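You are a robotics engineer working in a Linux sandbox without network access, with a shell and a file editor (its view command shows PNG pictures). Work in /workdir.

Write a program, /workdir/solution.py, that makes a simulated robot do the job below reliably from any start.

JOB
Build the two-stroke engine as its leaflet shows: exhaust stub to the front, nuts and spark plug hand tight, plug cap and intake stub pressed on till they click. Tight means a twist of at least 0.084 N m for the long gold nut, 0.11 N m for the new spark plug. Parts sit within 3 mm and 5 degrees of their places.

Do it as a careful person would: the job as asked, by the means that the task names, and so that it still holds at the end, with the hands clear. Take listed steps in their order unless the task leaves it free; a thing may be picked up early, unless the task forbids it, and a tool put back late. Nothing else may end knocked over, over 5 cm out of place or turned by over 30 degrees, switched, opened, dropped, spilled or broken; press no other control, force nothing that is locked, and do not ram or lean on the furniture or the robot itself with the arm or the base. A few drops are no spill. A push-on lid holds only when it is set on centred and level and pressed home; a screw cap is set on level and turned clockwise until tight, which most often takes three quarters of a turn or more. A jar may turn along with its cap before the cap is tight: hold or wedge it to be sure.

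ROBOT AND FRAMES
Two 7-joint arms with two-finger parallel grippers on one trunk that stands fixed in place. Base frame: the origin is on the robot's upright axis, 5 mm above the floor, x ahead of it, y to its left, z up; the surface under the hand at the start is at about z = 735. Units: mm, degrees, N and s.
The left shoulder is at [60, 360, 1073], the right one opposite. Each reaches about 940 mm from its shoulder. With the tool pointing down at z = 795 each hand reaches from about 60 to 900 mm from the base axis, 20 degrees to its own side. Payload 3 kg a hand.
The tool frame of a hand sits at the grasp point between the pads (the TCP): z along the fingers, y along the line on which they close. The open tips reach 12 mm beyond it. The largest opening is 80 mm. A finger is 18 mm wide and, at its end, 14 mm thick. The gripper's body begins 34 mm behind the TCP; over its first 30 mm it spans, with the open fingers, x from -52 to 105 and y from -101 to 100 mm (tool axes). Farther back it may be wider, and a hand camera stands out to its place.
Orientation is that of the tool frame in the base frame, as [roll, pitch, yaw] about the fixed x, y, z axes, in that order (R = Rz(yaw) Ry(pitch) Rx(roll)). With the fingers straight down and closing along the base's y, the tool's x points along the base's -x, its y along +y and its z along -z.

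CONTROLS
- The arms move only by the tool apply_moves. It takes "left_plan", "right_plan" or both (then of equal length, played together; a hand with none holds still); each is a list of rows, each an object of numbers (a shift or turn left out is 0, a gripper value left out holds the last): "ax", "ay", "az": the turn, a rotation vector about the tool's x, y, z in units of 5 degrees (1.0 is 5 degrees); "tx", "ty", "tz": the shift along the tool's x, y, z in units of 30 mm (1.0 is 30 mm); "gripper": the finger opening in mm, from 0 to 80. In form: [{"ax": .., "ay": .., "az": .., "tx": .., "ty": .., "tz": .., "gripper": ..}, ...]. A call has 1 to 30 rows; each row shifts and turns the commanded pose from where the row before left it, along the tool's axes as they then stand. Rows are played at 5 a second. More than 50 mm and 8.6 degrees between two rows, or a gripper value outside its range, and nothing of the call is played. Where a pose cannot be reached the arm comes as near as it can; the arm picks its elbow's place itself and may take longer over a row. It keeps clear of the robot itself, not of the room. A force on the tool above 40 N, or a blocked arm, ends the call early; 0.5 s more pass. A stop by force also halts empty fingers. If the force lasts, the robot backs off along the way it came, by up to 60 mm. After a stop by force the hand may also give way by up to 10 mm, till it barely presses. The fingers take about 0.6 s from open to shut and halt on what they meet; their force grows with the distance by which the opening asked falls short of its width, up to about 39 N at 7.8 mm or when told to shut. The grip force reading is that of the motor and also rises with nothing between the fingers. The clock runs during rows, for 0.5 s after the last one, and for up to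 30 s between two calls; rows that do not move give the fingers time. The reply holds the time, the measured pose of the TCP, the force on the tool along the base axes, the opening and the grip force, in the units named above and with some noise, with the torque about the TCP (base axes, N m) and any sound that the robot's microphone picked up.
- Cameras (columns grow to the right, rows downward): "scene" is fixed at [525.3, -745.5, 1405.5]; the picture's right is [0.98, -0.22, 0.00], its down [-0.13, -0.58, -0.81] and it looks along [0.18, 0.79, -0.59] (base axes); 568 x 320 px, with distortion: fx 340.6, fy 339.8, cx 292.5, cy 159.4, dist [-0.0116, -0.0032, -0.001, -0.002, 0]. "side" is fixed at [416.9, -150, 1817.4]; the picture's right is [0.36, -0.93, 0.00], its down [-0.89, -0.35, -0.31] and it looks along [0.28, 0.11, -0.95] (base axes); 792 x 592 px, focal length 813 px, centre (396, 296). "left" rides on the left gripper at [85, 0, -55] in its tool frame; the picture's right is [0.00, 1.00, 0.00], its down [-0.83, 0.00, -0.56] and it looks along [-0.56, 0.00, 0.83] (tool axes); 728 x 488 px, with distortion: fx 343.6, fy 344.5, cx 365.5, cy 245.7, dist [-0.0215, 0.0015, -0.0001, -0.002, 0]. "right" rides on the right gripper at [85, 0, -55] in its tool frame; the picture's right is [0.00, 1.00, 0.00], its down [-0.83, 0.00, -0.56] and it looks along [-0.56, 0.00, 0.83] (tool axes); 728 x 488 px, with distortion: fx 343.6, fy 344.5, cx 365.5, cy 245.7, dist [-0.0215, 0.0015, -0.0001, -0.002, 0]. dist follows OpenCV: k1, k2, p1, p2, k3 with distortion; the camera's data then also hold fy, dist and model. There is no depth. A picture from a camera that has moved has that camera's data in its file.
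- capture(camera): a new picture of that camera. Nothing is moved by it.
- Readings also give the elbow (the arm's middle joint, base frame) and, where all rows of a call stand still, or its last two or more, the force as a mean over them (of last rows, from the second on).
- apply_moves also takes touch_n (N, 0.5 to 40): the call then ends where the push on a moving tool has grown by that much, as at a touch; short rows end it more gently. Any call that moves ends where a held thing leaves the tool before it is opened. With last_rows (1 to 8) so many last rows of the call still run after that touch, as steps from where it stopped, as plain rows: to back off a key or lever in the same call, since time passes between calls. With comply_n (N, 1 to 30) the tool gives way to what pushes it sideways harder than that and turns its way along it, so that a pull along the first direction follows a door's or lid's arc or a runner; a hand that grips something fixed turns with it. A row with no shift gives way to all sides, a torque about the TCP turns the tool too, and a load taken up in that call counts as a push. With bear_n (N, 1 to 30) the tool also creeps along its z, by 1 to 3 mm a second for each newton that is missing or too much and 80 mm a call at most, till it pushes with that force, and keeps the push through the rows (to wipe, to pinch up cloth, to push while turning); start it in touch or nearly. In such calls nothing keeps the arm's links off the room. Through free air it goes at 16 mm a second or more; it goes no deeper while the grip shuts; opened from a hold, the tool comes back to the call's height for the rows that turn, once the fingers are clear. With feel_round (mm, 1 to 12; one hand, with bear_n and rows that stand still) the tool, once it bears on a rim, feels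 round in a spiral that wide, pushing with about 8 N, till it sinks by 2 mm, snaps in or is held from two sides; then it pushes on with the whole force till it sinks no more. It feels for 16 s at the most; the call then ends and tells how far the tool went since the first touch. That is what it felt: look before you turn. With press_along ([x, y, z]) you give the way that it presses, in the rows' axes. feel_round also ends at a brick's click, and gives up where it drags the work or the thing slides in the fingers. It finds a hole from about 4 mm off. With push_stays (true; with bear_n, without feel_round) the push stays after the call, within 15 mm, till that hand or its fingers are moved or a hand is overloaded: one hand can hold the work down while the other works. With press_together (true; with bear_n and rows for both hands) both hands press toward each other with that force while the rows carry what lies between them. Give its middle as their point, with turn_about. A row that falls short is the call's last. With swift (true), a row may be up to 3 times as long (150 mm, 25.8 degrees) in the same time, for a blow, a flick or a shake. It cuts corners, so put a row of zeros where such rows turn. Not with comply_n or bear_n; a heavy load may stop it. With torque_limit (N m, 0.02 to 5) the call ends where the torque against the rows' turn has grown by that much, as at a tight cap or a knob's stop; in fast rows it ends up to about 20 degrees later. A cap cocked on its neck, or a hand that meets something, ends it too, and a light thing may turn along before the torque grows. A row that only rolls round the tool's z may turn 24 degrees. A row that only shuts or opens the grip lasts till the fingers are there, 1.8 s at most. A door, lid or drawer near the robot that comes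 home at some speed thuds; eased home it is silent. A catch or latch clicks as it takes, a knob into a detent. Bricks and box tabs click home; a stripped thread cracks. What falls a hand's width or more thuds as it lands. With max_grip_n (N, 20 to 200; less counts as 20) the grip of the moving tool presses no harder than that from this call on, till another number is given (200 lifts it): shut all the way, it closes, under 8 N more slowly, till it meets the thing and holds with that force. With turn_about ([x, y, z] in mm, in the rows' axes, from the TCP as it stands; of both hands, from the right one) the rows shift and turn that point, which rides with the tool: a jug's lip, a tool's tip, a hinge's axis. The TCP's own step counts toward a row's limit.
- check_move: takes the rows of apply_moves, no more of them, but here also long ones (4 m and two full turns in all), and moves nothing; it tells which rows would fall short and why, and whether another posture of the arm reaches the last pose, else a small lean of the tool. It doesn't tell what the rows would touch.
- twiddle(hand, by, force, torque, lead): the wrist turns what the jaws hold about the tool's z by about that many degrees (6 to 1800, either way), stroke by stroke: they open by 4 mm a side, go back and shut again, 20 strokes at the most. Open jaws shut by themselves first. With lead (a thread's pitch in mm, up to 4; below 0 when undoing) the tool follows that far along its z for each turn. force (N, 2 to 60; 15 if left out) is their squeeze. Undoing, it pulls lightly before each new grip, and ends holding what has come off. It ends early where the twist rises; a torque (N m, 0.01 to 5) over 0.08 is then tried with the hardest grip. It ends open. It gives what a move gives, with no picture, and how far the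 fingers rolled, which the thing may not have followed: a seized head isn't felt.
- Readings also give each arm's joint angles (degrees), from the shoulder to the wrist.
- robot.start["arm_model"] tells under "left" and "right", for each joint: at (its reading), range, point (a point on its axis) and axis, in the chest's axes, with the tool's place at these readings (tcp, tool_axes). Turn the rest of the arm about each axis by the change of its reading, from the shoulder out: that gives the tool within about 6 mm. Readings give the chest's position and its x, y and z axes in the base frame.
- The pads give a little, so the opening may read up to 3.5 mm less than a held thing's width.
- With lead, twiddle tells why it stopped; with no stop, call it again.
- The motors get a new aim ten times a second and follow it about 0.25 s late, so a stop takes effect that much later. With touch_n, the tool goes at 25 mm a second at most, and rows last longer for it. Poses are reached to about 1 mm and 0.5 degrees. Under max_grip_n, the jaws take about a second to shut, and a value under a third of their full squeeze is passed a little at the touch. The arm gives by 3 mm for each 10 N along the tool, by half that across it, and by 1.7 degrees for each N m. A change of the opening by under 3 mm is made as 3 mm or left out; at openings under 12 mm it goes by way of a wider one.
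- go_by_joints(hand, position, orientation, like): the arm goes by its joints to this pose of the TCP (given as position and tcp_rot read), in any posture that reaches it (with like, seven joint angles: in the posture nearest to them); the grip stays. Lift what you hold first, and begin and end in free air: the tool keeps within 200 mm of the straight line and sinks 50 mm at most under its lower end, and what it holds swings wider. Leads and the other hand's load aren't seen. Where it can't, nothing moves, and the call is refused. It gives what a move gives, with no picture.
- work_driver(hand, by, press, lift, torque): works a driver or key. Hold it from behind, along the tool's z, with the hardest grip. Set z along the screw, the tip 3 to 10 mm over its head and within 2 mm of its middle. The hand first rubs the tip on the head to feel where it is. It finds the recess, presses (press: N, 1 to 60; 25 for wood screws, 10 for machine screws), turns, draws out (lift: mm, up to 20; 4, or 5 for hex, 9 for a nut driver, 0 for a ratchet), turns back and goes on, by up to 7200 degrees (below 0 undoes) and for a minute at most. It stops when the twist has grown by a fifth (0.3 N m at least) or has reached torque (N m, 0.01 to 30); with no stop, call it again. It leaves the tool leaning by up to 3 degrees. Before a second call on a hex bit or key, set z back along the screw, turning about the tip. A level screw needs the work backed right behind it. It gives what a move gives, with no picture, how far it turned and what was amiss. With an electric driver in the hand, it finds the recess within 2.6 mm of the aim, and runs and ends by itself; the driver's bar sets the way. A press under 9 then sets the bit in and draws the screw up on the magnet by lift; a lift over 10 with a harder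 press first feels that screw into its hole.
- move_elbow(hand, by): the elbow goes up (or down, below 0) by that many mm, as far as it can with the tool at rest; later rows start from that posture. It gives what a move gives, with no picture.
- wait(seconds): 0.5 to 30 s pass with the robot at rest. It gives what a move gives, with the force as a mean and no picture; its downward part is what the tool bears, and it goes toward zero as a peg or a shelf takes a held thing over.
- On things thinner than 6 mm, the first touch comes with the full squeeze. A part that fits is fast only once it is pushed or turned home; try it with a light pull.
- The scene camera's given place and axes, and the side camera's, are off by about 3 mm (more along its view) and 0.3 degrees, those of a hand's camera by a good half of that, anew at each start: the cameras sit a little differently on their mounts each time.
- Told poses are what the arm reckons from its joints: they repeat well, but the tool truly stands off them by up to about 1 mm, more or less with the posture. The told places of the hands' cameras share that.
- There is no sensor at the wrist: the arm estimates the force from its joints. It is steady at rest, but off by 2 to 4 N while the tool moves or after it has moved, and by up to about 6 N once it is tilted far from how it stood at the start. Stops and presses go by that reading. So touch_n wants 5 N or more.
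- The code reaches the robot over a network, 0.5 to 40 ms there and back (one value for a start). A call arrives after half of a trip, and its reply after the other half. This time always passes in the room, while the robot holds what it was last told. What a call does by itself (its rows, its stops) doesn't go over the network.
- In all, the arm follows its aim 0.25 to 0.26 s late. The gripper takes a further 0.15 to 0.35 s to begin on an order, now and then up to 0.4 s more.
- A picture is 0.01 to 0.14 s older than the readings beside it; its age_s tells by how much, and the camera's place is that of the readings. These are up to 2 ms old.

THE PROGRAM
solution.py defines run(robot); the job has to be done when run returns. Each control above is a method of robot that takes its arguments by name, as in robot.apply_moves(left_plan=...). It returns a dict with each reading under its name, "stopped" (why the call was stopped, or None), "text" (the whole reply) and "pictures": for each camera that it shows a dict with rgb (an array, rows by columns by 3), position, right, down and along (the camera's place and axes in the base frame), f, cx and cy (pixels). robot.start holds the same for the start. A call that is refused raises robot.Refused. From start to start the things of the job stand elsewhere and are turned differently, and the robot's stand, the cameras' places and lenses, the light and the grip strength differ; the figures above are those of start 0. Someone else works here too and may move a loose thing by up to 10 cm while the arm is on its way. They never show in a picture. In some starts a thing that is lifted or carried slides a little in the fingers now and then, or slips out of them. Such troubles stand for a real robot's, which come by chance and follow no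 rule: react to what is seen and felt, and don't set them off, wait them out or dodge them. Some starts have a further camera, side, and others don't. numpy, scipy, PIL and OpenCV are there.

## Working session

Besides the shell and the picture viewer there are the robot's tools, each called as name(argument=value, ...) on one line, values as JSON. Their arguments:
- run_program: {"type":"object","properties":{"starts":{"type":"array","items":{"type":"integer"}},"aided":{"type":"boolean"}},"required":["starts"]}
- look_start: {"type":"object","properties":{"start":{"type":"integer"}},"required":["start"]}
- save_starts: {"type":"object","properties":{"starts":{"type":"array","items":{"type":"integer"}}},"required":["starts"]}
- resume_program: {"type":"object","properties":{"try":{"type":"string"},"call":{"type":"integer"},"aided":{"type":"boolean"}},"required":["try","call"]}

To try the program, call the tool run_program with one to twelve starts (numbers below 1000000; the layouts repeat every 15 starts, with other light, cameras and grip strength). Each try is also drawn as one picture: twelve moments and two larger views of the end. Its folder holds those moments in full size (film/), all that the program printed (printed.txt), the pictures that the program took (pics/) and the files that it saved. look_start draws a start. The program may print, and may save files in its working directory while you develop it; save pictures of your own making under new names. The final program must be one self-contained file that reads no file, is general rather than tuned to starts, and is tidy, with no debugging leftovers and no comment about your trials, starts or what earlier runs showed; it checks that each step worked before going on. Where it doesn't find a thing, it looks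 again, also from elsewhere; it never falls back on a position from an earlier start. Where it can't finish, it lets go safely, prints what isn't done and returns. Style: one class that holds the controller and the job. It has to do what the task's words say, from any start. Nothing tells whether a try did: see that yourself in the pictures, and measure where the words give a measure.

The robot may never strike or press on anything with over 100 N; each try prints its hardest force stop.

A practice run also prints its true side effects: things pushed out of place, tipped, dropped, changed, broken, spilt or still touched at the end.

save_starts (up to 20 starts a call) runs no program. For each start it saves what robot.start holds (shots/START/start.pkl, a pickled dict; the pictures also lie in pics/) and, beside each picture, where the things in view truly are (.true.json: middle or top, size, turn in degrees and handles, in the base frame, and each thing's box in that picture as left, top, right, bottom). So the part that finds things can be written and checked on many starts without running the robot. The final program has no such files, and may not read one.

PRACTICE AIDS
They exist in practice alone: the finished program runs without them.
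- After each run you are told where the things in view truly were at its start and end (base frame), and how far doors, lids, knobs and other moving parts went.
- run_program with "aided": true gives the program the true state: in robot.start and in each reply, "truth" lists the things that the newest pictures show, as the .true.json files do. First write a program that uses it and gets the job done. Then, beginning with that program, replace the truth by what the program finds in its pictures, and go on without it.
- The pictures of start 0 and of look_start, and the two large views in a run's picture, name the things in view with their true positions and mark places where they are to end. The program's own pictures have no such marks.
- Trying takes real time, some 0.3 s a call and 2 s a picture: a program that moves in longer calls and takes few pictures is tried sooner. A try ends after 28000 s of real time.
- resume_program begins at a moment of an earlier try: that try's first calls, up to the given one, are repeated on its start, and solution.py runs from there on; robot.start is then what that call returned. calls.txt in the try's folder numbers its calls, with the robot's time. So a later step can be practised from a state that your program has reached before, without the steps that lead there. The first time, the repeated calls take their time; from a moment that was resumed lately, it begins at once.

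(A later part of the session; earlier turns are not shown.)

```bash
cd /workdir && cat src/30_vision.py src/50_arms.py
```

```text
# ------------------------------------------------------------------ vision


def make_view(picture, mount, tool=None, gap=None):
    """A picture with its camera. mount is the correction of the camera's told place, shared by its views."""
    told = np.eye(4)
    u, _, vt = np.linalg.svd(np.array([picture["right"], picture["down"], picture["along"]], float).T)
    told[:3, :3], told[:3, 3] = u @ vt, picture["position"]
    return Record(rgb=np.asarray(picture["rgb"], np.uint8), told=told, mount=mount, tool=tool, gap=gap,
                  focal=np.array([picture["f"], picture.get("fy", picture["f"])], float),
                  centre=np.array([picture["cx"], picture["cy"]], float) - 0.5,
                  dist=np.array(picture.get("dist", np.zeros(5)), float), blockers=[])


def camera_of(view):
    return view.told @ view.mount.frame


def to_pixels(view, seen):
    """Pixels of points that are given in the camera's frame."""
    depth = np.maximum(seen[..., 2], 1.0)
    x, y = np.clip(seen[..., 0] / depth, -1.8, 1.8), np.clip(seen[..., 1] / depth, -1.8, 1.8)
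    k1, k2, p1, p2, k3 = view.dist
    r2 = x * x + y * y
    radial = 1 + r2 * (k1 + r2 * (k2 + r2 * k3))
    bent = np.stack([x * radial + 2 * p1 * x * y + p2 * (r2 + 2 * x * x),
                     y * radial + p1 * (r2 + 2 * y * y) + 2 * p2 * x * y], -1)
    return bent * view.focal + view.centre


def project(view, points):
    return to_pixels(view, carry(inverse(camera_of(view)), points))


def in_picture(view, pixels, border=3):
    rows, columns = view.rgb.shape[:2]
    return ((pixels > border) & (pixels < np.array([columns, rows]) - 1 - border)).all(-1)


def sample(image, pixels):
    pixels = pixels.astype(np.float32)
    return cv2.remap(image, pixels[..., 0], pixels[..., 1], cv2.INTER_LINEAR, borderMode=cv2.BORDER_REPLICATE)


def blocked(view, points, but=()):
    """Which points lie behind the fingers or behind a thing that stood there when the picture was taken."""
    hidden = np.zeros(len(points), bool)
    eye = camera_of(view)[:3, 3]
    rays = unit(points - eye)
    for name, model, frame in view.blockers:
        near = norm(np.cross(rays, carry(frame, model.middle) - eye), axis=1) < model.radius + 1
        if name not in but and near.any():
            back = inverse(frame)
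            hidden[near] |= hidden_by(model.solids, carry(back, points[near]), carry(back, eye),
                                      0.6 if name == "fingers" else -0.4)
    return hidden


def frame_in(view, thing):
    """Where a thing was in the room for a view; a held thing's frame is kept relative to the tool."""
    return view.tool @ thing.frame if thing.held else thing.frame


def visible_edges(view, thing):
    """The thing's edge points that show in a view, with their pixels and the picture's edge normals."""
    frame = frame_in(view, thing)
    to_camera = inverse(camera_of(view)) @ frame
    eye = inverse(to_camera)[:3, 3]
    points, tangents = edges_from(thing.model, eye)
    pixels = to_pixels(view, carry(to_camera, points))
    keep = in_picture(view, pixels) & (np.abs((unit(points - eye) * tangents).sum(1)) < 0.97)
    keep[keep] = ~hidden_by(thing.model.solids, points[keep], eye)
    keep[keep] = ~blocked(view, carry(frame, points[keep]), but=thing.names)
    points, pixels = points[keep], pixels[keep]
    along = unit(to_pixels(view, carry(to_camera, points + 0.05 * tangents[keep])) - pixels)
    return points, pixels, np.c_[-along[:, 1], along[:, 0]]


def find_edges(view, thing, reach):
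    """For each visible edge point, the three strongest picture edges within reach pixels across it."""
    points, pixels, normals = visible_edges(view, thing)
    if len(points) < 6:
        return None
    steps = np.arange(-reach - 1.5, reach + 1.6, 0.5)
    across = pixels[:, None] + steps[:, None] * normals[:, None]
    along = np.c_[normals[:, 1], -normals[:, 0]][:, None]
    image = cv2.GaussianBlur(view.rgb.astype(np.float32), (0, 0), 0.6)
    profile = np.sqrt(sum(sample(image, across + k * along) for k in (-1.0, 0.0, 1.0)) / 3 + 30)
    slope = 24 * np.sqrt(((profile[:, 2:] - profile[:, :-2]) ** 2).mean(2))
    before, middle, after = slope[:, :-2], slope[:, 1:-1], slope[:, 2:]
    peaks = np.where((middle > before) & (middle >= after) & (middle > EDGE_FLOOR), middle, 0)
    peaks[peaks < 0.35 * maximum_filter1d(peaks, 11, axis=1)] = 0
    exact = steps[2:-2] + 0.25 * (after - before) / np.maximum(2 * middle - before - after, 1e-6)
    best = np.argsort(-peaks, 1)[:, :3]
    strength = np.take_along_axis(peaks, best, 1)
    offsets = np.where(strength > 0, np.take_along_axis(exact, best, 1), 1e3)
    return Record(view=view, thing=thing, points=points, pixels=pixels, normals=normals,
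                  offsets=offsets, trust=strength / (strength + 2 * EDGE_FLOOR))


def edge_terms(match, scale):
    """Misses in pixels, their weights, and their derivatives by the thing's pose and by the camera's mount."""
    to_camera = inverse(camera_of(match.view)) @ frame_in(match.view, match.thing)
    seen = carry(to_camera, match.points)
    moved = ((to_pixels(match.view, seen) - match.pixels) * match.normals).sum(1)
    misses = match.offsets - moved[:, None]
    weights = match.trust / (1 + (misses / scale) ** 2) ** 2
    rows, choice = np.arange(len(seen)), weights.argmax(1)
    pull = match.normals * match.view.focal / seen[:, 2:]
    pull = np.c_[pull, -(pull * seen[:, :2]).sum(1) / seen[:, 2]]
    local = pull @ to_camera[:3, :3]
    return (misses[rows, choice], weights[rows, choice],
            np.c_[local, np.radians(np.cross(match.points, local))],
            -np.c_[pull, np.radians(np.cross(seen, pull))])


def fit(things, views, reaches=(6, 3, 2), mounts=()):
    """Slide the things (and the given camera mounts) till their edges lie on the pictures' edges.

    Each is drawn toward its `expected` frame within its `slack` (mm and degrees, along its `axes`).
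    Sets each thing's `score`: the share of its visible edges that was found.
    """
    unknowns = list(things) + list(mounts)
    column = {id(item): 6 * i for i, item in enumerate(unknowns)}
    matches = []
    for reach in reaches:
        matches = [m for view in views for thing in things if (m := find_edges(view, thing, reach))]
        for scale in np.geomspace(reach * 0.8, max(0.8, reach * 0.3), 5):
            normal, right = np.zeros((6 * len(unknowns),) * 2), np.zeros(6 * len(unknowns))
            for match in matches:
                misses, weights, by_thing, by_mount = edge_terms(match, scale)
                slots = column[id(match.thing)] + np.arange(6)
                if id(match.view.mount) in column:
                    slots = np.r_[slots, column[id(match.view.mount)] + np.arange(6)]
                    by_thing = np.c_[by_thing, by_mount]
                weighted = by_thing.T * weights / PIXEL_NOISE ** 2
                normal[np.ix_(slots, slots)] += weighted @ by_thing
                right[slots] += weighted @ misses
            for item in unknowns:
                slots = column[id(item)] + np.arange(6)
                off = inverse(item.axes) @ inverse(item.expected) @ item.frame @ item.axes
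                turn, lever = item.axes[:3, :3].T, np.cross(item.axes[:3, 3], np.eye(3))
                change = np.block([[turn, turn @ lever], [0 * turn, turn]]) / item.slack[:, None]
                normal[np.ix_(slots, slots)] += change.T @ change
                right[slots] -= change.T @ (np.r_[off[:3, 3], rotvec(off)] / item.slack)
            steps = np.linalg.solve(normal, right).reshape(-1, 6)
            for item, step in zip(unknowns, steps):
                item.frame = item.frame @ twist(step[:3], step[3:])
    for thing in things:
        found = [np.abs(edge_terms(m, 0.8)[0]) < 0.8 for m in matches if m.thing is thing]
        thing.seen = sum(map(len, found))
        thing.score = np.concatenate(found).mean() if found else 0.0


def guess(model, frame, slack, names=(), held=False, axes=None):
    """A thing, or a camera mount, that is thought to be at a frame, give or take the slack."""
    return Record(model=model, frame=frame, expected=frame, slack=np.array(slack, float), names=names, held=held,
                  axes=np.eye(4) if axes is None else axes, score=0.0, seen=0)


# -------------------------------------------------------------- controller

HANDS = ("left", "right")
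SIDE = {"left": 1.0, "right": -1.0}
WRIST_REACH = 702.0     # farthest that a wrist is sent from its shoulder


class EngineBuilder:
    """Finds the kit, and fits its parts one by one in the leaflet's order."""

    def __init__(self, robot):
        self.robot = robot
        self.reading = robot.start
        self.heard = ""
        self.aim = {hand: self.tool(hand) for hand in HANDS}
        self.things = {}
        self.fitted = []
        self.bench = 740.0
        self.mounts, self.camera_in_tool, self.shoulder = {}, {}, {}

    # ---- arms

    def call(self, control, **arguments):
        reply = getattr(self.robot, control)(**arguments)
        if "left_position" in reply:
            self.reading = reply
        return reply

    def tool(self, hand):
        frame = twist(self.reading[hand + "_position"])
        frame[:3, :3] = Rotation.from_euler("xyz", self.reading[hand + "_tcp_rot"], degrees=True).as_matrix()
        return frame

    def gap(self, hand):
        return self.reading[hand + "_finger_gap"]

    def force(self, hand):
        return np.array(self.reading[hand + "_force"])

    def move(self, hand, *targets, speed=220.0, gap=None, rest=0, **options):
        """Take the tool through the targets at a speed in mm/s. Tells whether it ran to the end."""
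        rows, here = [], self.aim[hand]
        for target in targets:
            way, start = inverse(here) @ target, here
            count = int(np.ceil(max(norm(way[:3, 3]) * 5 / speed, norm(rotvec(way)) / 8.3, 1e-6)))
            for i in range(1, count + 1):
                there = between(start, target, i / count)
                step, here = inverse(here) @ there, there
                rows.append(dict(zip(("tx", "ty", "tz", "ax", "ay", "az"),
                                     map(float, np.r_[step[:3, 3] / 30, rotvec(step) / 5]))))
        rows += [{} for _ in range(rest)]
        if gap is not None:
            rows[0]["gripper"] = float(gap)
        self.aim[hand] = here
        for first in range(0, len(rows), 30):
            reply = self.call("apply_moves", **{hand + "_plan": rows[first:first + 30]}, **options)
            if reply["stopped"] or "out of reach" in reply["text"] or "bear_n" in options:
                self.aim[hand] = self.tool(hand)
                return False
        return True

    def settle(self, hand, target, **options):
        """Move to a target in free air, and make up for a drift of the commanded pose."""
        for _ in range(3):
            if not self.move(hand, target, rest=1, **options):
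                return False
            miss = inverse(target) @ self.tool(hand)
            if norm(miss[:3, 3]) < 1.0 and norm(rotvec(miss)) < 0.4:
                break
            self.aim[hand] = self.tool(hand)
        return True

    def set_gap(self, hand, gap, **options):
        self.move(hand, rest=1, gap=gap, **options)
        self.move(hand, rest=1)

    def posture(self, hand, frame):
        """For a tool pose: the way from the shoulder to the wrist, and the last joint's turn from mid range."""
        axis = frame[:3, 2]
        flange = frame[:3, 3] - 207 * axis - self.shoulder[hand]
        outward = unit(flange * [1, 1, 0]) + 0.5 * UP
        outward = unit(outward - axis * (outward @ axis))
        turn = np.degrees(np.arctan2(np.cross(outward, frame[:3, 0]) @ axis, -outward @ frame[:3, 0]))
        return flange - 88 * outward, wrap(turn + 45 * SIDE[hand])

    def strain(self, hand, frame):
        """How awkward a tool pose is for an arm; infinite where it is out of reach."""
        wrist, turn = self.posture(hand, frame)
        if not 250 < norm(wrist) < WRIST_REACH or abs(turn) > 150:
            return np.inf
        backward = max(0.0, -frame[:3, 2] @ unit(wrist * [1, 1, 0]))
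        return (max(0.0, norm(wrist) - 640) / 40) ** 2 + ((turn - 35 * SIDE[hand]) / 100) ** 2 + 4 * backward ** 2

    def within_reach(self, hand, frame):
        """The pose, drawn toward the shoulder as far as the arm needs."""
        for _ in range(4):
            wrist = self.posture(hand, frame)[0]
            frame = shifted(frame, -unit(wrist * [1, 1, 0]) * max(0.0, norm(wrist) - WRIST_REACH))
        return frame

    def travel(self, hand, target, gap=None, speed=220.0):
        """Go up, across above the engine and down to the target, turning the way that the wrist allows."""
        start = self.aim[hand] = self.tool(hand)
        tallest = max([self.bench + STUD_TOP] + [self.top_of(name) for name in self.fitted])
        height = max(tallest + 85, min(start[2, 3], target[2, 3]))
        headings = [np.degrees(np.arctan2(-end[0, 1], end[1, 1])) for end in (start, target)]
        wanted = self.posture(hand, target)[1] - self.posture(hand, start)[1]
        turn = wanted + wrap(headings[1] - headings[0] - wanted)
        first, last = (raised(end, max(0.0, height - end[2, 3])) for end in (start, target))
        route = []
        for share in np.linspace(0, 1, 3 + int(abs(turn) / 50)):
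            frame = pose(yaw=turn * share) @ between(first, pose(yaw=-turn) @ last, share)
            frame[:3, 3] = first[:3, 3] + (last[:3, 3] - first[:3, 3]) * share
            route.append(self.within_reach(hand, frame))
        return self.move(hand, *route, gap=gap, speed=speed) and self.settle(hand, target, speed=speed)

    def park(self, hand):
        spot = pose(380, 560 * SIDE[hand], self.bench + 360, 15 * SIDE[hand]) @ DOWN
        if norm(self.tool(hand)[:3, 3] - spot[:3, 3]) > 30:
            self.travel(hand, spot)

    def make_way_for(self, hand):
        self.park("left" if hand == "right" else "right")

    def top_of(self, name):
        thing = self.things[name]
        return carry(thing.frame, thing.model.skin)[:, 2].max()

    def room(self, model, frame, but=()):
        """How far a shape at a pose stays from all known things."""
        skin, least = carry(frame, model.skin), 30.0
        for name, thing in self.things.items():
            near = norm(skin - carry(thing.frame, thing.model.middle), axis=1) < thing.model.radius + 30
            if name not in but and not thing.held and near.any():
                least = min(least, clearance(thing.model.solids, carry(inverse(thing.frame), skin[near])),
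                            clearance(model.solids, carry(inverse(frame) @ thing.frame, thing.model.skin)))
        return least

    # ---- cameras

    def read_start(self):
        start = self.robot.start
        for camera in start["pictures"]:
            self.mounts[camera] = guess(None, np.eye(4), [2, 2, 3, 0.25, 0.25, 0.25])
        for hand in HANDS:
            told = make_view(start["pictures"][hand], self.mounts[hand]).told
            self.camera_in_tool[hand] = inverse(self.tool(hand)) @ told
            self.shoulder[hand] = (np.array(start["arm_model"][hand]["point"][1]) @ np.array(start["chest axes"])
                                   + start["chest position"])

    def look(self, hand):
        view = make_view(self.call("capture", camera=hand)["pictures"][hand], self.mounts[hand])
        view.tool = view.told @ inverse(self.camera_in_tool[hand])
        view.blockers = [("fingers", hand_shape(round(self.gap(hand) * 2) / 2, False), view.tool)]
        view.blockers += [(name, thing.model, frame_in(view, thing)) for name, thing in self.things.items()]
        return view
```

```bash
cd /workdir && cat dev/devmix.py dev/x1.py dev/r.py dev/lib.py dev/mk.sh dev/summ.py
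```

```text
import pickle, time, json, os, traceback
np.set_printoptions(precision=2, suppress=True, linewidth=200)
_LOG = open('log.txt', 'w', buffering=1)
def log(*a): print(*a, file=_LOG)
def fs(f): return f'{f[:3,3]} r{rotvec(f)}'
def show(t): return f'{t.frame[:3,3]} yaw {yaw_of(t.frame):.2f} tilt {tilt_of(t.frame):.2f} score {t.score:.2f} n {t.seen}'
class Dev(EngineBuilder):
    ncall = 0; truth = (); verbose = True
    def call(self, control, **a):
        r = super().call(control, **a); self.ncall += 1
        if r.get('truth'): self.truth = r['truth']
        if control == 'capture': self.pic = r['text'].strip(); return r
        h = a.get('hand') or ('left' if 'left_plan' in a else 'right')
        ex = [t[:330] for t in r['text'].split('\n') if not t.startswith(('left_', 'right_', 'clock', 'chest', 'right joints', 'left joints', 'stops so far'))]
        opt = {k: v for k, v in a.items() if not k.endswith('_plan') and k != 'hand'}
        if ex or (self.verbose and opt):
            log(f'  #{self.ncall} {control} {h} {opt} p{r.get(h+"_position")} F{r.get(h+"_force")} gap {r.get(h+"_finger_gap")}/{r.get(h+"_finger_force")}', ' | '.join(ex).replace("the force on the tool changed by as much as was asked; the commanded pose now lies on the row's line, as far along as the tool got", 'TOUCH'))
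        return r
    def tr(self, word):
        return [(t['centre'], t['yaw'], t['tilt']) for t in self.truth if word in t['name']]
    def save(self, tag):
        log(f'CHECKPOINT {tag} call {self.ncall} clock {self.reading["clock"]}')
        pickle.dump({k: v for k, v in self.__dict__.items() if k not in ('robot', 'reading')}, open(f'ck{self.ncall}.pkl', 'wb'))
    def load(self, path):
        self.__dict__.update(pickle.load(open(path, 'rb')))

FLAT=[3,3,1.5,.05,.05,3]; ROUND=[3,3,1.5,.05,.05,.01]
class X(Dev):
    def setup(s):
        s.read_start(); s.bench=735.
        T=s.things
        def add(n,m,f,sl=FLAT): T[n]=guess(m,f,sl,(n,))
        add('case',CRANKCASE,pose(671.6,42.8,734.7,-81.06))
        add('barrel',BARREL,pose(513.3,147,735,10));add('head',HEAD,pose(653.3,212.5,735,-102.4))
        add('green',BASE_GASKET,pose(594,343.5,751,-70.3));add('copper',HEAD_GASKET,pose(698,381,751,-70.3))
        add('reed',REED,pose(804.3,37,735,-60));add('d0',DOWEL,pose(763.3,-50.5,735),ROUND);add('d1',DOWEL,pose(782.4,155.5,735),ROUND)
        B=pose(774.2,-245.4,735,-78);add('board',BOARD,B);add('rack',RACK,pose(646,362,735,-70.3))
        for i in range(4):
            add(f'w{i}',WASHER,B@pose(-75+50*i,-40,23),ROUND);add(f'n{i}',NUT,B@pose(-75+50*i,-92,14))
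        add('plug',PLUG,B@pose(25,20,6.3));add('cap',CAP,B@pose(72,75,14),ROUND);add('stub',STUB,B@pose(0,85,9),ROUND)
    def calib(s):
        E=s.things['case']
        for h,poses in (('right',[(0,-25),(60,0),(100,-30),(110,10),(-30,0)]),('left',[(10,-25),(-40,0),(-80,-30),(-90,10),(50,0)])):
            s.make_way_for(h);V=[]
            for i,(y,p) in enumerate(poses):
                f=pose(*carry(E.frame,(0,0,150)),y)@DOWN@twist(turn=(0,p,0))@twist((20,0,-125))
                s.travel(h,f) if i==0 else s.settle(h,f)
                V.append(s.look(h))
            fit([E],V,(8,4,2),[s.mounts[h]]);fit([t for t in s.things.values()],V,(3,2),[s.mounts[h]]);log(h,show(E),'mount',fs(s.mounts[h].frame))
        for t in s.things.values(): t.expected=t.frame
    def pick(s,h,n,point,yaw,pitch,opening,word,world=False,**kw):
        t=s.things[n];s.make_way_for(h);log('PICK',n)
        if world: t.frame=t.expected=pose(*t.frame[:3,3])
        G=pose(*point,yaw)@DOWN@twist(turn=(0,pitch,0))@twist((0,0,-PAD))
        f=t.frame@G;log('room',s.room(hand_shape(opening),f,(n,)),'strain',s.strain(h,f))
        s.travel(h,s.within_reach(h,raised(f,80)@twist((-30,0,0))),gap=opening);V=[s.look(h)];fit([t],V,(8,4,2));log(s.pic,show(t))
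        s.settle(h,raised(t.frame@G,30));V.append(s.look(h));fit([t],V,(4,2));log(s.pic,show(t))
        s.settle(h,t.frame@G,touch_n=6);V.append(s.look(h));fit([t],V,(4,2));log(s.pic,show(t),s.tr(word))
        s.set_gap(h,0,**kw);log('gap',s.gap(h),s.reading[h+'_finger_force'])
        t.frame=t.expected=inverse(V[-1].tool)@t.frame;t.held=True;log('in hand',fs(DOWN@t.frame))
        t.axes=inverse(t.frame)@twist((0,0,PAD))
        t.slack=np.array([1,2,1,3,3,3] if t.model.radius>30 and n!='plug' else [.3,2,.1,.1,1,.1])
        s.move(h,raised(s.aim[h],30),speed=60,rest=1);s.inhand(h,n)
    def inhand(s,h,n):
        t=s.things[n];v=s.look(h);fit([t],[v],(8,4,2));log(s.pic,'held',fs(DOWN@t.frame),f'{t.score:.2f}',t.seen,'gap',s.gap(h));t.expected=t.frame;return v
    def where(s,h,n): return inverse(s.things['case'].frame)@s.tool(h)@s.things[n].frame
    def to(s,n,xy,z,yaw): return s.things['case'].frame@pose(*xy,z,yaw)@inverse(s.things[n].frame)
    def hover(s,h,n,xy,z,yaw):
        E=s.things['case']
        s.travel(h,s.to(n,xy,z+25,yaw))
        for dz in (8,3):
            v=s.inhand(h,n);E.expected=E.frame;E.slack=np.array([1,1,.5,.02,.02,.3]);fit([E],[v],(4,2));log('case',show(E))
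            s.settle(h,s.to(n,xy,z+dz,yaw),speed=50)
        log('at',fs(s.where(h,n)))
    def down(s,h,n,xy,z,yaw,speed=10,touch=5):
        ok=s.move(h,s.to(n,xy,z,yaw),speed=speed,touch_n=touch);log('down',z,ok,fs(s.where(h,n)));return ok
    def feel(s,h,n,r=3,N=9):
        s.move(h,rest=5,bear_n=N,feel_round=r,press_along=[float(v) for v in -s.tool(h)[2,:3]]);log('felt',fs(s.where(h,n)))
    def thread(s,h,n,xy,mouth,z,yaw):
        s.hover(h,n,xy,mouth,yaw)
        if not s.down(h,n,xy,max(z,mouth-7),yaw): s.feel(h,n)
        if z<mouth-7: s.down(h,n,xy,z,yaw,20,6)
        s.inhand(h,n)
    def release(s,h,n,opening,word,seat):
        t=s.things[n];s.set_gap(h,opening);t.held=False;t.axes=np.eye(4);t.slack=np.array(FLAT)
        t.frame=t.expected=s.things['case'].frame@seat
        s.move(h,raised(s.aim[h],max(30,s.bench+235-s.aim[h][2,3])),speed=80,rest=1);v=s.look(h);fit([t],[v],(6,3,2));log(s.pic,'released',fs(inverse(s.things['case'].frame)@t.frame),f'{t.score:.2f}',s.tr(word))
        s.move(h,rest=1);s.save(n)
def run(robot):
    s=X(robot);s.setup();s.calib()
    s.pick('left','d1',(0,0,10.5),20,0,30,'dowel',True)
    s.thread('left','d1',DOWEL_STUDS[1],197,153,81);s.release('left','d1',30,'dowel',pose(-28,-28,85))
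    s.pick('right','d0',(0,0,10.5),-20,0,22,'dowel',True) if 0 else s.pick('right','d0',(0,0,12.5),189,-15,22,'dowel',True)
    s.thread('right','d0',DOWEL_STUDS[0],197,153,-20);s.release('right','d0',30,'dowel',pose(28,28,85))
    s.pick('left','green',(0,0,3),90,0,76,'green',max_grip_n=20)
    s.thread('left','green',AXIS,197,101,0);s.release('left','green',74,'green',pose(0,0,92))
    s.pick('left','barrel',(32.7,0,57),90,0,38,'barrel',max_grip_n=200)
    s.thread('left','barrel',AXIS,197,92,0);s.release('left','barrel',34,'barrel',pose(0,0,94))
    s.pick('left','copper',(0,0,4),90,0,76,'copper',max_grip_n=20)
    s.thread('left','copper',AXIS,197,157,0);s.release('left','copper',74,'copper',pose(0,0,156))
    s.pick('left','head',(0,0,19),90,0,44,'head',max_grip_n=200)
    s.thread('left','head',AXIS,197,156,0);s.release('left','head',42,'head',pose(0,0,158))
import glob,json,sys,os,pickle
_src=''.join(open(f).read() for f in sorted(glob.glob('/workdir/src/*.py')))
open('/tmp/_all.py','w').write(_src)
exec(compile(_src,'/tmp/_all.py','exec'))
np.set_printoptions(precision=2,suppress=True,linewidth=180)
CAM_IN_TOOL=np.array([[0,-0.828,-0.5607,85],[1,0,0,0],[0,-0.5607,0.828,-55],[0,0,0,1.]])
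def new_mount(): return guess(None,np.eye(4),[2,2,3,.25,.25,.25])
def loadview(path,mounts,gap=80):
    p=json.load(open(path.replace('.png','.json')));p['rgb']=cv2.imread(path)[:,:,::-1].copy()
    key=(path.split('/pics')[0],path.split('_')[-1][:-4])
    v=make_view(p,mounts.setdefault(key,new_mount()),gap=gap);v.path=path
    if key[1] in('left','right'):
        v.tool=v.told@inverse(CAM_IN_TOOL); v.blockers.append(('fingers',hand_shape(gap,False),v.tool))
    return v
def draw(view,things,sc=3,pad=25,reach=2,maxw=900):
    ms=[m for t in things if (m:=find_edges(view,t,reach))]
    if not ms: return np.zeros((10,10,3),np.uint8)
    px=np.vstack([m.pixels for m in ms]);H,W=view.rgb.shape[:2]
    x0,y0=np.maximum(px.min(0)-pad,0).astype(int);x1,y1=np.minimum(px.max(0)+pad,[W,H]).astype(int)
    sc=min(sc,maxw/max(x1-x0,y1-y0))
    im=cv2.resize(view.rgb[y0:y1,x0:x1,::-1],None,fx=sc,fy=sc,interpolation=cv2.INTER_CUBIC)
    im=(255*(im/255.)**0.75).astype(np.uint8)
    for m in ms:
        ok=np.abs(edge_terms(m,0.8)[0])<0.8
        for p,o in zip(m.pixels,ok):
            cv2.circle(im,tuple(np.round((((p-[x0,y0]+.5)*sc-.5)*8)).astype(int)),9,(0,255,0) if o else (255,0,255),-1,cv2.LINE_AA,3)
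    return im[::-1,::-1].copy()
def montage(name,ims,cols=3):
    rows=[]
    for k in range(0,len(ims),cols):
        r=ims[k:k+cols];H=max(m.shape[0] for m in r)
        rows.append(np.hstack([np.pad(m,((0,H-m.shape[0]),(0,4),(0,0))) for m in r]))
    W=max(r.shape[1] for r in rows)
    cv2.imwrite(f'/workdir/view/{name}.png',np.vstack([np.pad(r,((0,4),(0,W-r.shape[1]),(0,0))) for r in rows]))
def show(t): return f'{t.frame[:3,3]} yaw {yaw_of(t.frame):.2f} tilt {tilt_of(t.frame):.2f} score {t.score:.2f} n {t.seen}'
def fitdims(build,dims,free,thing,views,reaches=(3,2,2),mounts=(),others=()):
    """joint refinement of the pose and of the free dimensions"""
    for reach in reaches:
      for it in range(3):
        thing.model=build(Record(**dims))
        fit([thing]+list(others),views,(reach,),mounts)
        n=len(free)+6;A=np.diag(np.r_[1/thing.slack**2,np.ones(len(free))*0.3]);b=np.zeros(n)
        alts=[build(Record(**{**dims,k:dims[k]+1e-4})) for k in free]
        for v in views:
            m=find_edges(v,thing,reach)
            if not m: continue
            miss,w,J,_=edge_terms(m,max(0.8,reach*0.4))
            eye=inverse(inverse(camera_of(v))@frame_in(v,thing))[:3,3]
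            P=edges_from(thing.model,eye)[0]
            idx=np.argmin(((m.points[:,None]-P[None])**2).sum(2),1)
            D=[]
            for a in alts:
                Q=edges_from(a,eye)[0]
                D.append(((Q-P)[idx]*J[:,:3]).sum(1)/1e-4 if Q.shape==P.shape else 0*miss)
            J=np.c_[J,np.array(D).T];A+=(J.T*w*4)@J;b+=(J.T*w*4)@miss
        s=np.linalg.solve(A,b);thing.frame=thing.frame@twist(s[:3],s[3:6])
        for k,d in zip(free,s[6:]): dims[k]+=d
    thing.model=build(Record(**dims));fit([thing]+list(others),views,(2,),mounts)
    print({k:round(float(dims[k]),2) for k in free}); print(show(thing))
#!/bin/bash
# mk.sh [dev files]: builds solution.py
cd /workdir; cat src/*.py "$@" > solution.py; python3 -m py_compile solution.py && wc -l solution.py
import pickle,json,glob,numpy as np,cv2
import sys
for i in map(int,sys.argv[1:]):
    s=pickle.load(open(f'shots/{i}/start.pkl','rb'))
    print('---',i,s['left_position'],s['left_tcp_rot'],s['right_position'],s['right_tcp_rot'],list(s['pictures']), s['pictures']['left']['f'], s['pictures']['left']['rgb'].shape)
    seen={}
    for f in glob.glob(f'shots/{i}/pics/*.true.json'):
        for t in json.load(open(f))['things']:
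            seen[(t['name'],tuple(t['centre']))]=t
    for k in sorted(seen):
        t=seen[k]; print('  ',t['name'],t['centre'],t['size'],t['yaw'],{a:b for a,b in t.items() if a not in('name','centre','size','yaw','box','foot_top_z')})
```

```bash
cd /workdir && ls runs runs/006_start0 runs/006_start0/pics | head -150 && cat runs/006_start0/log.txt | cut -c1-260 | head -70
```

```text
runs:
002_start0
003_start0
005_start0
006_start0

runs/006_start0:
calls.txt
ck120.pkl
ck151.pkl
ck182.pkl
ck208.pkl
ck56.pkl
ck87.pkl
film
film.png
log.txt
pics
printed.txt
solution.py

runs/006_start0/pics:
000_left.json
000_left.png
000_right.json
000_right.png
000_scene.json
000_scene.png
000_side.json
000_side.png
006_right.json
006_right.png
009_right.json
009_right.png
011_right.json
011_right.png
013_right.json
013_right.png
016_right.json
016_right.png
025_left.json
025_left.png
027_left.json
027_left.png
030_left.json
030_left.png
033_left.json
033_left.png
036_left.json
036_left.png
041_left.json
041_left.png
043_left.json
043_left.png
046_left.json
046_left.png
051_left.json
051_left.png
055_left.json
055_left.png
057_left.json
057_left.png
062_left.json
062_left.png
067_left.json
067_left.png
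077_right.json
077_right.png
079_right.json
079_right.png
081_right.json
081_right.png
086_right.json
086_right.png
090_right.json
090_right.png
092_right.json
092_right.png
099_right.json
099_right.png
103_right.json
103_right.png
113_left.json
113_left.png
115_left.json
115_left.png
120_left.json
120_left.png
124_left.json
124_left.png
128_left.json
128_left.png
131_left.json
131_left.png
137_left.json
137_left.png
141_left.json
141_left.png
147_left.json
147_left.png
149_left.json
149_left.png
153_left.json
153_left.png
157_left.json
157_left.png
162_left.json
162_left.png
164_left.json
164_left.png
172_left.json
172_left.png
176_left.json
176_left.png
182_left.json
182_left.png
184_left.json
184_left.png
186_left.json
186_left.png
190_left.json
190_left.png
196_left.json
196_left.png
198_left.json
198_left.png
206_left.json
206_left.png
210_left.json
210_left.png
214_left.json
214_left.png
217_left.json
217_left.png
220_left.json
220_left.png
224_left.json
224_left.png
227_left.json
227_left.png
229_left.json
229_left.png
234_left.json
234_left.png
238_left.json
238_left.png
right [671.75  42.74 735.46] yaw -81.72 tilt 0.25 score 0.82 n 2712 mount [ 1.69 -2.56  0.63] r[-0.24 -0.36  0.51]
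left [671.62  43.41 734.51] yaw -81.13 tilt 0.17 score 0.90 n 2705 mount [-0.05  1.27  0.77] r[ 0.02 -0.09 -0.13]
PICK d1
room 14.478266022667391 strain 0.865065612634752
taken [782.14 155.83 733.92] yaw -0.00 tilt 0.00 score 0.79 n 82
taken [781.78 155.5  735.17] yaw -0.00 tilt 0.01 score 0.67 n 164
  #36 apply_moves left {'touch_n': 6} p[783.4, 155.7, 754.4] F[-0.8, -0.9, 0.2] gap 30.1/0.0 the left forearm leant on something, up to 23 N
  #37 apply_moves left {'touch_n': 6} p[784.4, 157.0, 754.5] F[-2.4, -0.9, -1.4] gap 30.1/0.1 the left forearm leant on something, up to 33 N | stopped in row 2 (left hand): the arm was blocked (forearm on something outside); the commanded pose is now the meas
taken [781.92 155.55 734.84] yaw -0.00 tilt 0.01 score 0.67 n 245 [([782.0, 155.0, 743.0], 56.0, 0), ([763.0, -50.0, 743.0], 81.0, 0)]
  #39 apply_moves left {} p[784.8, 156.9, 754.8] F[-2.5, -0.6, -2.0] gap 9.8/39.2 the left forearm leant on something, up to 13 N
  #40 apply_moves left {} p[784.8, 156.9, 754.8] F[-2.5, -0.6, -1.8] gap 9.8/39.1 the left forearm leant on something, up to 9 N
gap 9.8 39.1
in hand [ -2.75  -0.27 -19.95] r[  0.07   0.57 -20.21]
  #41 apply_moves left {} p[784.1, 156.4, 783.5] F[1.1, -2.3, -0.8] gap 9.8/39.4 the left forearm leant on something, up to 9 N
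taken held [ -3.25   0.22 -19.84] r[ -0.02   1.03 -20.21] 0.64 45 gap 9.8
taken held [ -4.81   0.2  -19.53] r[ -0.05   1.15 -20.21] 0.73 44 gap 9.8
case [671.33  43.52 734.12] yaw -81.17 tilt 0.14 score 0.95 n 548
taken held [ -4.01   0.29 -19.76] r[  0.27  -0.43 -20.22] 0.64 44 gap 9.8
case [671.06  43.31 734.48] yaw -81.16 tilt 0.11 score 0.95 n 538
at [-27.45 -27.6  200.65] r[-0.04 -0.12 80.85]
  #49 apply_moves left {'touch_n': 5} p[643.0, 67.0, 943.7] F[-0.4, 0.8, 0.7] gap 9.4/38.8 
down 190 True [-27.5  -28.1  189.45] r[-0.04 -0.12 80.85]
  #50 apply_moves left {'touch_n': 6} p[643.1, 67.2, 906.7] F[0.4, 0.3, 0.5] gap 9.4/38.3 
down 153 True [-27.62 -27.99 152.45] r[-0.04 -0.12 80.85]
taken held [ -3.47   0.23 -19.9 ] r[  0.39  -1.06 -20.22] 0.63 35 gap 9.4
taken released [-27.92 -27.03  85.31] r[-0.    0.    0.01] 0.66 [([639.0, 66.0, 830.0], 53.0, 0), ([763.0, -50.0, 743.0], 81.0, 0)]
CHECKPOINT d1 call 56 clock 74.5
PICK d0
room 4.4267740367860515 strain inf
  #62 apply_moves right {} p[724.4, -57.9, 894.2] F[1.5, -1.2, -0.1] gap 22.0/0.0 stopped in row 5 (right hand): the force on the tool passed its limit at 44 N (the readings are from after the stop); the commanded pose is now the measured one
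taken [763.56 -51.11 735.33] yaw 0.00 tilt 0.00 score 0.79 n 82
  #64 apply_moves right {} p[747.1, -54.3, 829.3] F[-0.2, -0.2, -1.7] gap 22.0/0.1 right hand out of reach, approached as far as the arm can: row 2 (row 2: the arm is stretched; short by 10.0 mm and 0.0 degrees)
taken [763.78 -51.24 735.89] yaw -0.00 tilt 0.01 score 0.67 n 163
  #66 apply_moves right {'touch_n': 6} p[746.9, -54.9, 820.8] F[0.9, -1.5, -0.3] gap 22.0/0.0 right hand out of reach, approached as far as the arm can: row 1 (row 1: the arm is stretched; short by 30.0 mm and 0.0 degrees)
taken [763.82 -51.13 736.02] yaw -0.00 tilt 0.01 score 0.67 n 245 [([639.0, 66.0, 830.0], 53.0, 0), ([763.0, -50.0, 743.0], 81.0, 0)]
gap 0.0 29.5
in hand [-39.42  -0.45 -77.24] r[ 22.77   1.41 169.53]
taken held [-40.02  -0.78 -76.92] r[ 22.91   1.43 169.52] 0.13 82 gap 0.0
taken held [-42.05  -1.36 -75.79] r[ 23.4    1.56 169.47] 0.32 82 gap 0.0
case [671.36  43.76 736.22] yaw -81.64 tilt 0.11 score 0.87 n 402
taken held [-40.5   -0.92 -76.65] r[ 23.05   1.45 169.5 ] 0.32 82 gap 0.0
case [671.07  43.65 736.63] yaw -81.67 tilt 0.11 score 0.91 n 396
at [ 28.11  28.32 200.61] r[  0.17   0.01 -20.31]
  #80 apply_moves right {'touch_n': 5} p[702.9, 37.9, 1012.0] F[2.4, -0.3, -1.6] gap 0.0/29.1 
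down 190 True [ 28.11  28.53 190.68] r[  0.17   0.11 -20.31]
  #81 apply_moves right {'touch_n': 6} p[702.9, 38.0, 974.8] F[1.1, -1.2, -0.3] gap 0.0/29.6 
down 153 True [ 28.08  28.51 153.48] r[  0.17   0.11 -20.41]
taken held [-40.14   0.33 -76.91] r[ 22.79   1.25 169.49] 0.29 76 gap 0.0
taken released [30.02 27.7  85.12] r[-0.    0.    0.05] 0.47 [([639.0, 66.0, 830.0], 53.0, 0), ([763.0, -50.0, 743.0], 81.0, 0)]
CHECKPOINT d0 call 87 clock 111.9
PICK green
room 6.864345735522079 strain 0.08528951249422434
taken [599.63 344.78 751.55] yaw -69.88 tilt 0.01 score 0.15 n 183
taken [599.61 344.8  751.53] yaw -69.85 tilt 0.01 score 0.15 n 366
  #97 apply_moves left {'touch_n': 6} p[599.2, 344.2, 760.3] F[0.5, -1.7, -0.5] gap 75.6/0.0 
  #98 apply_moves left {'touch_n': 6} p[600.2, 344.0, 759.0] F[0.9, -1.6, -0.5] gap 75.6/0.1 
  #99 apply_moves left {'touch_n': 6} p[599.7, 345.3, 759.2] F[0.5, -1.8, -1.0] gap 75.6/0.0 
taken [599.66 344.86 751.03] yaw -69.58 tilt 0.01 score 0.18 n 549 [([594.0, 343.0, 752.0], -70.0, 0)]
  #101 apply_moves left {'max_grip_n': 20} p[599.4, 345.4, 759.5] F[-0.1, -1.3, -0.7] gap 63.0/18.3 
gap 63.0 18.7
in hand [-0.12 -0.37 -8.49] r[ -0.47   0.2  -89.6 ]
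taken held [-2.07 -0.63 -7.98] r[  0.04   2.   -88.52] 0.14 154 gap 63.0
taken held [-2.85 -0.73 -7.82] r[  1.94   3.91 -86.05] 0.29 159 gap 63.0
case [671.31  43.28 734.38] yaw -81.12 tilt 0.11 score 0.90 n 527
taken held [-2.68 -0.6  -7.88] r[  1.8    4.53 -85.33] 0.30 156 gap 63.0
case [671.51  43.28 734.14] yaw -81.15 tilt 0.10 score 0.89 n 483
at [  0.76   0.2  200.24] r[ 0.07  0.1  -0.09]
  #112 apply_moves left {'touch_n': 5} p[674.1, 43.6, 940.0] F[-0.1, 1.0, 0.0] gap 63.0/18.7 stopped in row 4 (left hand): TOUCH
down 190 False [  0.66   0.21 197.94] r[ 0.07  0.1  -0.09]
  #113 apply_moves left {'bear_n': 9, 'feel_round': 3, 'press_along': [0.03489949670250097, 0.06623352813053776, 0.9971936345972598]} p[679.0, 45.0, 927.4] F[-0.8, -1.0, 0.0] gap 63.0/18.2 the left tool went since the first touch: [4.7, 1.3, -12.7] | stopped i
```

View /workdir/start0/pics/000_side.png

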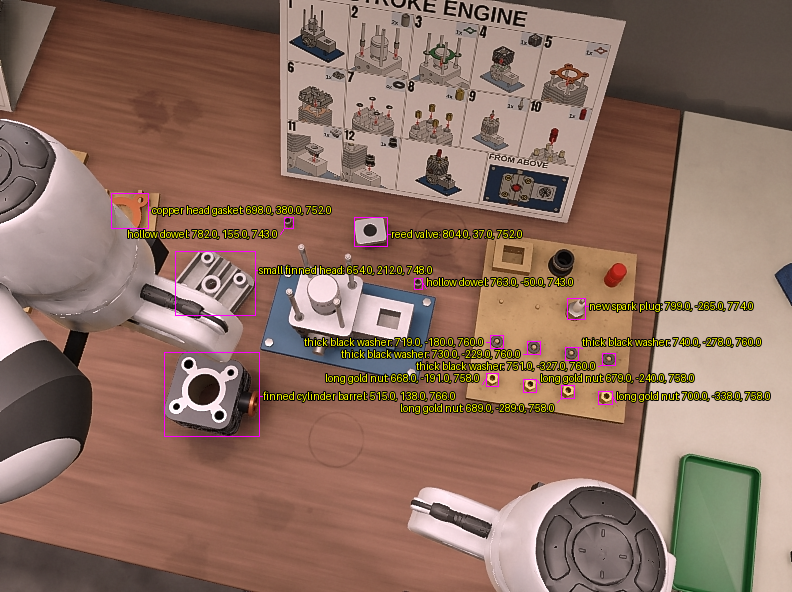

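View /workdir/runs/006_start0/film.png

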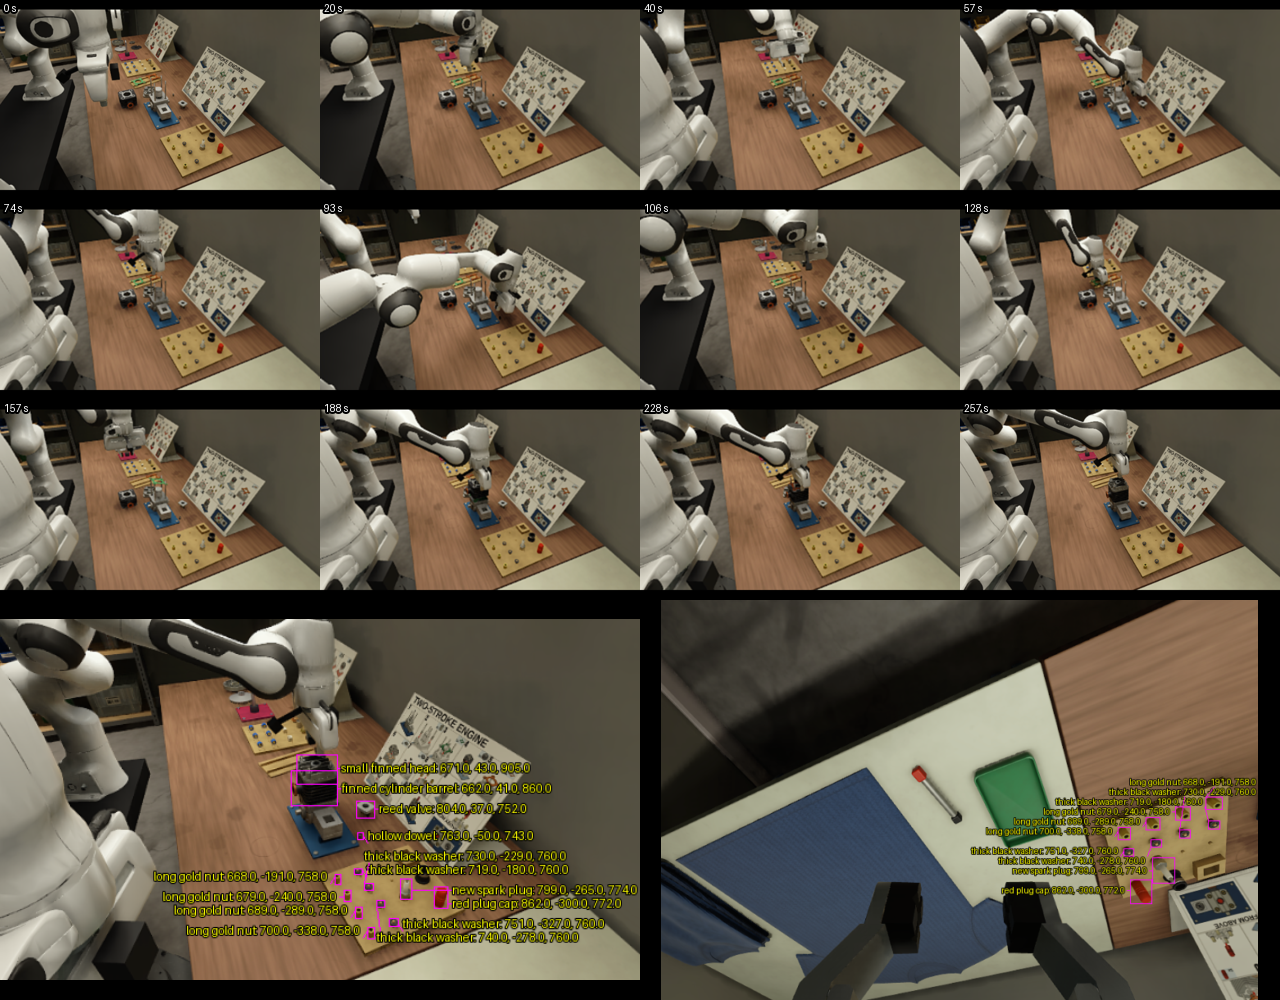

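```bash
cd /workdir && sed -n 70,140p runs/006_start0/log.txt | cut -c1-300; cat dev/mont.py; P=runs/006_start0/pics; python3 dev/mont.py g1 3 0.8 1 $P/113_left.png $P/115_left.png $P/120_left.png $P/124_left.png $P/131_left.png $P/137_left.png; ls view | tail -30
```

```text
  #113 apply_moves left {'bear_n': 9, 'feel_round': 3, 'press_along': [0.03489949670250097, 0.06623352813053776, 0.9971936345972598]} p[679.0, 45.0, 927.4] F[-0.8, -1.0, 0.0] gap 63.0/18.2 the left tool went since the first touch: [4.7, 1.3, -12.7] | stopped in row 5 (left hand): it sank and bears a
felt [  0.33   5.14 185.42] r[-1.2  -1.03  2.68]
  #114 apply_moves left {'touch_n': 6} p[678.9, 45.0, 927.4] F[-0.5, -0.6, -1.3] gap 63.0/18.8 stopped in row 3 (left hand): TOUCH
down 101 False [  0.32   5.04 185.42] r[-1.2  -1.03  2.68]
taken held [-3.43 -0.87 -6.72] r[ -0.34   4.79 -85.64] 0.30 150 gap 63.0
taken released [-0.97  0.55 96.19] r[ 0.   -0.    2.79] 0.24 [([672.0, 43.0, 921.0], -82.0, 17)]
CHECKPOINT green call 120 clock 153.5
PICK barrel
room 29.334378070339895 strain inf
taken [513.25 147.88 735.18] yaw 9.77 tilt 0.12 score 0.74 n 315
taken [513.5  147.61 735.68] yaw 9.81 tilt 0.17 score 0.76 n 594
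  #127 apply_moves left {'touch_n': 6} p[546.3, 152.9, 797.4] F[-0.3, -0.8, -1.9] gap 39.2/0.0 
  #128 apply_moves left {'touch_n': 6} p[546.4, 152.9, 797.4] F[-0.1, -0.7, -1.4] gap 39.2/0.1 
taken [513.44 147.64 735.62] yaw 9.82 tilt 0.24 score 0.73 n 857 [([515.0, 138.0, 766.0], 10.0, 0)]
  #130 apply_moves left {'max_grip_n': 200} p[546.3, 152.7, 797.6] F[0.6, -1.7, -0.1] gap 26.2/39.3 
gap 26.2 39.0
in hand [  0.27  33.16 -62.49] r[ -0.31   0.16 -90.31]
taken held [ -0.67  32.19 -62.6 ] r[ -0.1    0.26 -89.04] 0.74 262 gap 26.2
taken held [ -0.62  32.27 -62.68] r[ -0.06   0.33 -88.86] 0.66 262 gap 26.2
case [671.73  42.98 735.28] yaw -81.11 tilt 0.09 score 0.95 n 297
taken held [ -0.69  32.27 -62.62] r[ -0.09   0.36 -88.92] 0.68 262 gap 26.2
case [671.79  43.24 735.32] yaw -81.10 tilt 0.09 score 0.96 n 291
at [ -0.08   0.52 199.81] r[0.05 0.2  0.08]
  #143 apply_moves left {'touch_n': 5} p[676.9, 10.7, 995.9] F[-0.5, -0.1, -5.5] gap 26.2/39.1 stopped in row 4 (left hand): TOUCH
down 190 False [  0.33   0.44 198.01] r[-0.05  0.2   0.08]
  #144 apply_moves left {'bear_n': 9, 'feel_round': 3, 'press_along': [0.0052359638314195805, -0.0017453044413689243, 0.9999847691815926]} p[676.7, 10.6, 915.5] F[0.7, -2.1, -5.8] gap 26.2/38.8 the left tool went since the first touch: [-0.7, -0.1, -79.9]
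felt [  0.72   0.79 117.5 ] r[ 0.64 -0.01  0.28]
  #145 apply_moves left {'touch_n': 6} p[676.0, 11.5, 891.3] F[-1.8, -0.3, -3.3] gap 26.2/39.1 
down 92 True [-0.48 -0.44 93.41] r[0.05 0.2  0.28]
taken held [ -1.1   32.29 -62.64] r[ -0.38   0.74 -89.08] 0.70 220 gap 26.2
taken released [-0.59 -0.43 93.83] r[-0.01  0.04 -0.28] 0.79 [([662.0, 41.0, 860.0], -81.0, 0)]
CHECKPOINT barrel call 151 clock 194.8
PICK copper
room 6.976367409805675 strain 0.08246629615863461
taken [703.05 380.57 752.38] yaw -68.70 tilt 0.00 score 0.17 n 183
taken [703.14 380.63 752.04] yaw -68.85 tilt 0.00 score 0.13 n 366
  #158 apply_moves left {'touch_n': 6} p[703.2, 380.3, 761.2] F[-0.4, -0.9, -1.0] gap 75.9/0.1 
taken [703.26 380.54 752.07] yaw -69.02 tilt 0.00 score 0.13 n 549 [([698.0, 380.0, 752.0], -70.0, 0)]
  #160 apply_moves left {'max_grip_n': 20} p[703.2, 380.3, 761.2] F[-0.2, -1.1, -1.0] gap 63.0/18.4 
gap 63.0 19.1
in hand [ 0.57 -0.06 -9.64] r[  0.14  -0.16 -90.29]
taken held [-0.02 -0.86 -9.15] r[ -0.75   0.9  -91.62] 0.13 159 gap 63.0
taken held [-1.52 -1.22 -7.94] r[ -2.     0.97 -92.54] 0.28 162 gap 63.0
case [671.68  42.98 735.21] yaw -81.09 tilt 0.10 score 0.91 n 246
taken held [-0.45 -1.16 -8.87] r[ -1.41   1.1  -92.44] 0.25 162 gap 63.0
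case [671.66  43.05 735.29] yaw -81.09 tilt 0.09 score 0.87 n 231
at [ -0.36   0.73 200.23] r[ 0.13 -0.3   0.14]
  #174 apply_moves left {'touch_n': 5} p[672.1, 44.1, 941.6] F[0.8, -0.5, -1.0] gap 63.0/18.6 stopped in row 4 (left hand): TOUCH
down 190 False [  0.06   0.77 197.43] r[ 0.13 -0.3   0.14]
  #175 apply_moves left {'bear_n': 9, 'feel_round': 3, 'press_along': [0.03141075907812829, 0.0017444671517077754, 0.9995050380305706]} p[675.5, 44.0, 903.4] F[0.4, -0.1, -0.6] gap 63.0/17.9 the left tool went since the first touch: [3.5, -0.3, -38.3] | stopped in row 5 (left hand): it sank and bear
felt [  0.7    4.02 159.23] r[-0.07 -0.21 -0.06]
  #176 apply_moves left {'touch_n': 6} p[675.1, 44.3, 903.4] F[0.4, -1.1, -0.2] gap 63.0/17.9 stopped in row 2 (left hand): TOUCH
down 157 False [  0.34   3.69 159.23] r[ 0.03 -0.2   0.04]
taken held [-3.92 -0.44 -7.44] r[ -4.15   2.49 -90.95] 0.31 139 gap 63.0
taken released [  0.28   0.04 155.18] r[-0.01  0.   -0.53] 0.91 [([671.0, 42.0, 891.0], -82.0, 0)]
CHECKPOINT copper call 182 clock 232.7
PICK head
room 16.12619805554172 strain 0.010368527591687944
taken [653.62 212.18 734.5 ] yaw -102.57 tilt 0.02 score 0.67 n 563
taken [653.64 212.1  734.79] yaw -102.56 tilt 0.05 score 0.61 n 1040
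  #189 apply_moves left {'touch_n': 6} p[653.5, 212.3, 758.4] F[1.0, -1.5, 0.0] gap 43.8/0.1 
taken [653.65 212.15 734.79] yaw -102.58 tilt 0.06 score 0.57 n 1504 [([671.0, 42.0, 891.0], -82.0, 0), ([654.0, 212.0, 748.0], -102.0, 0)]
  #191 apply_moves left {'max_grip_n': 200} p[653.5, 212.2, 758.5] F[1.1, -0.4, 0.3] gap 33.9/39.0 
gap 33.9 39.3
in hand [  0.36  -0.3  -23.68] r[ -0.18  -0.29 -90.2 ]
taken held [  0.57   0.06 -23.84] r[  0.05  -0.45 -90.09] 0.53 465 gap 33.9
taken held [  0.62   0.07 -23.87] r[ -0.03  -0.47 -90.2 ] 0.48 458 gap 33.9
case [671.67  43.36 735.46] yaw -81.06 tilt 0.10 score 0.95 n 230
taken held [  0.66   0.06 -23.75] r[  0.09  -0.63 -90.19] 0.49 457 gap 33.9
case [671.52  42.98 735.22] yaw -81.11 tilt 0.09 score 0.94 n 209
at [ -0.18   0.64 200.13] r[ 0.09 -0.2  -0.09]
import sys,cv2,numpy as np,os
# usage: mont.py out cols scale rot files...
out,cols,sc,rot=sys.argv[1],int(sys.argv[2]),float(sys.argv[3]),int(sys.argv[4])
ims=[]
for f in sys.argv[5:]:
    crop=None
    if '@' in f: f,c=f.split('@'); crop=[int(v) for v in c.split(',')]
    m=cv2.imread(f)
    if crop: m=m[crop[1]:crop[3],crop[0]:crop[2]]
    if rot: m=m[::-1,::-1]
    m=cv2.resize(m,None,fx=sc,fy=sc,interpolation=cv2.INTER_CUBIC if sc>1 else cv2.INTER_AREA)
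    cv2.putText(m,'/'.join(f.split('/')[-3::2]) if 'pics' in f else os.path.basename(f),(4,14),0,0.45,(0,255,255),1)
    ims.append(m)
H=max(m.shape[0] for m in ims);W=max(m.shape[1] for m in ims)
ims=[np.pad(m,((0,H-m.shape[0]),(0,W-m.shape[1]),(0,0))) for m in ims]
while len(ims)%cols: ims.append(ims[0]*0)
cv2.imwrite('/workdir/view/'+out+'.png',np.vstack([np.hstack(ims[k:k+cols]) for k in range(0,len(ims),cols)]))
a.png
b.png
c.png
d.png
g1.png
side0.png
side1.png
side2.png
```

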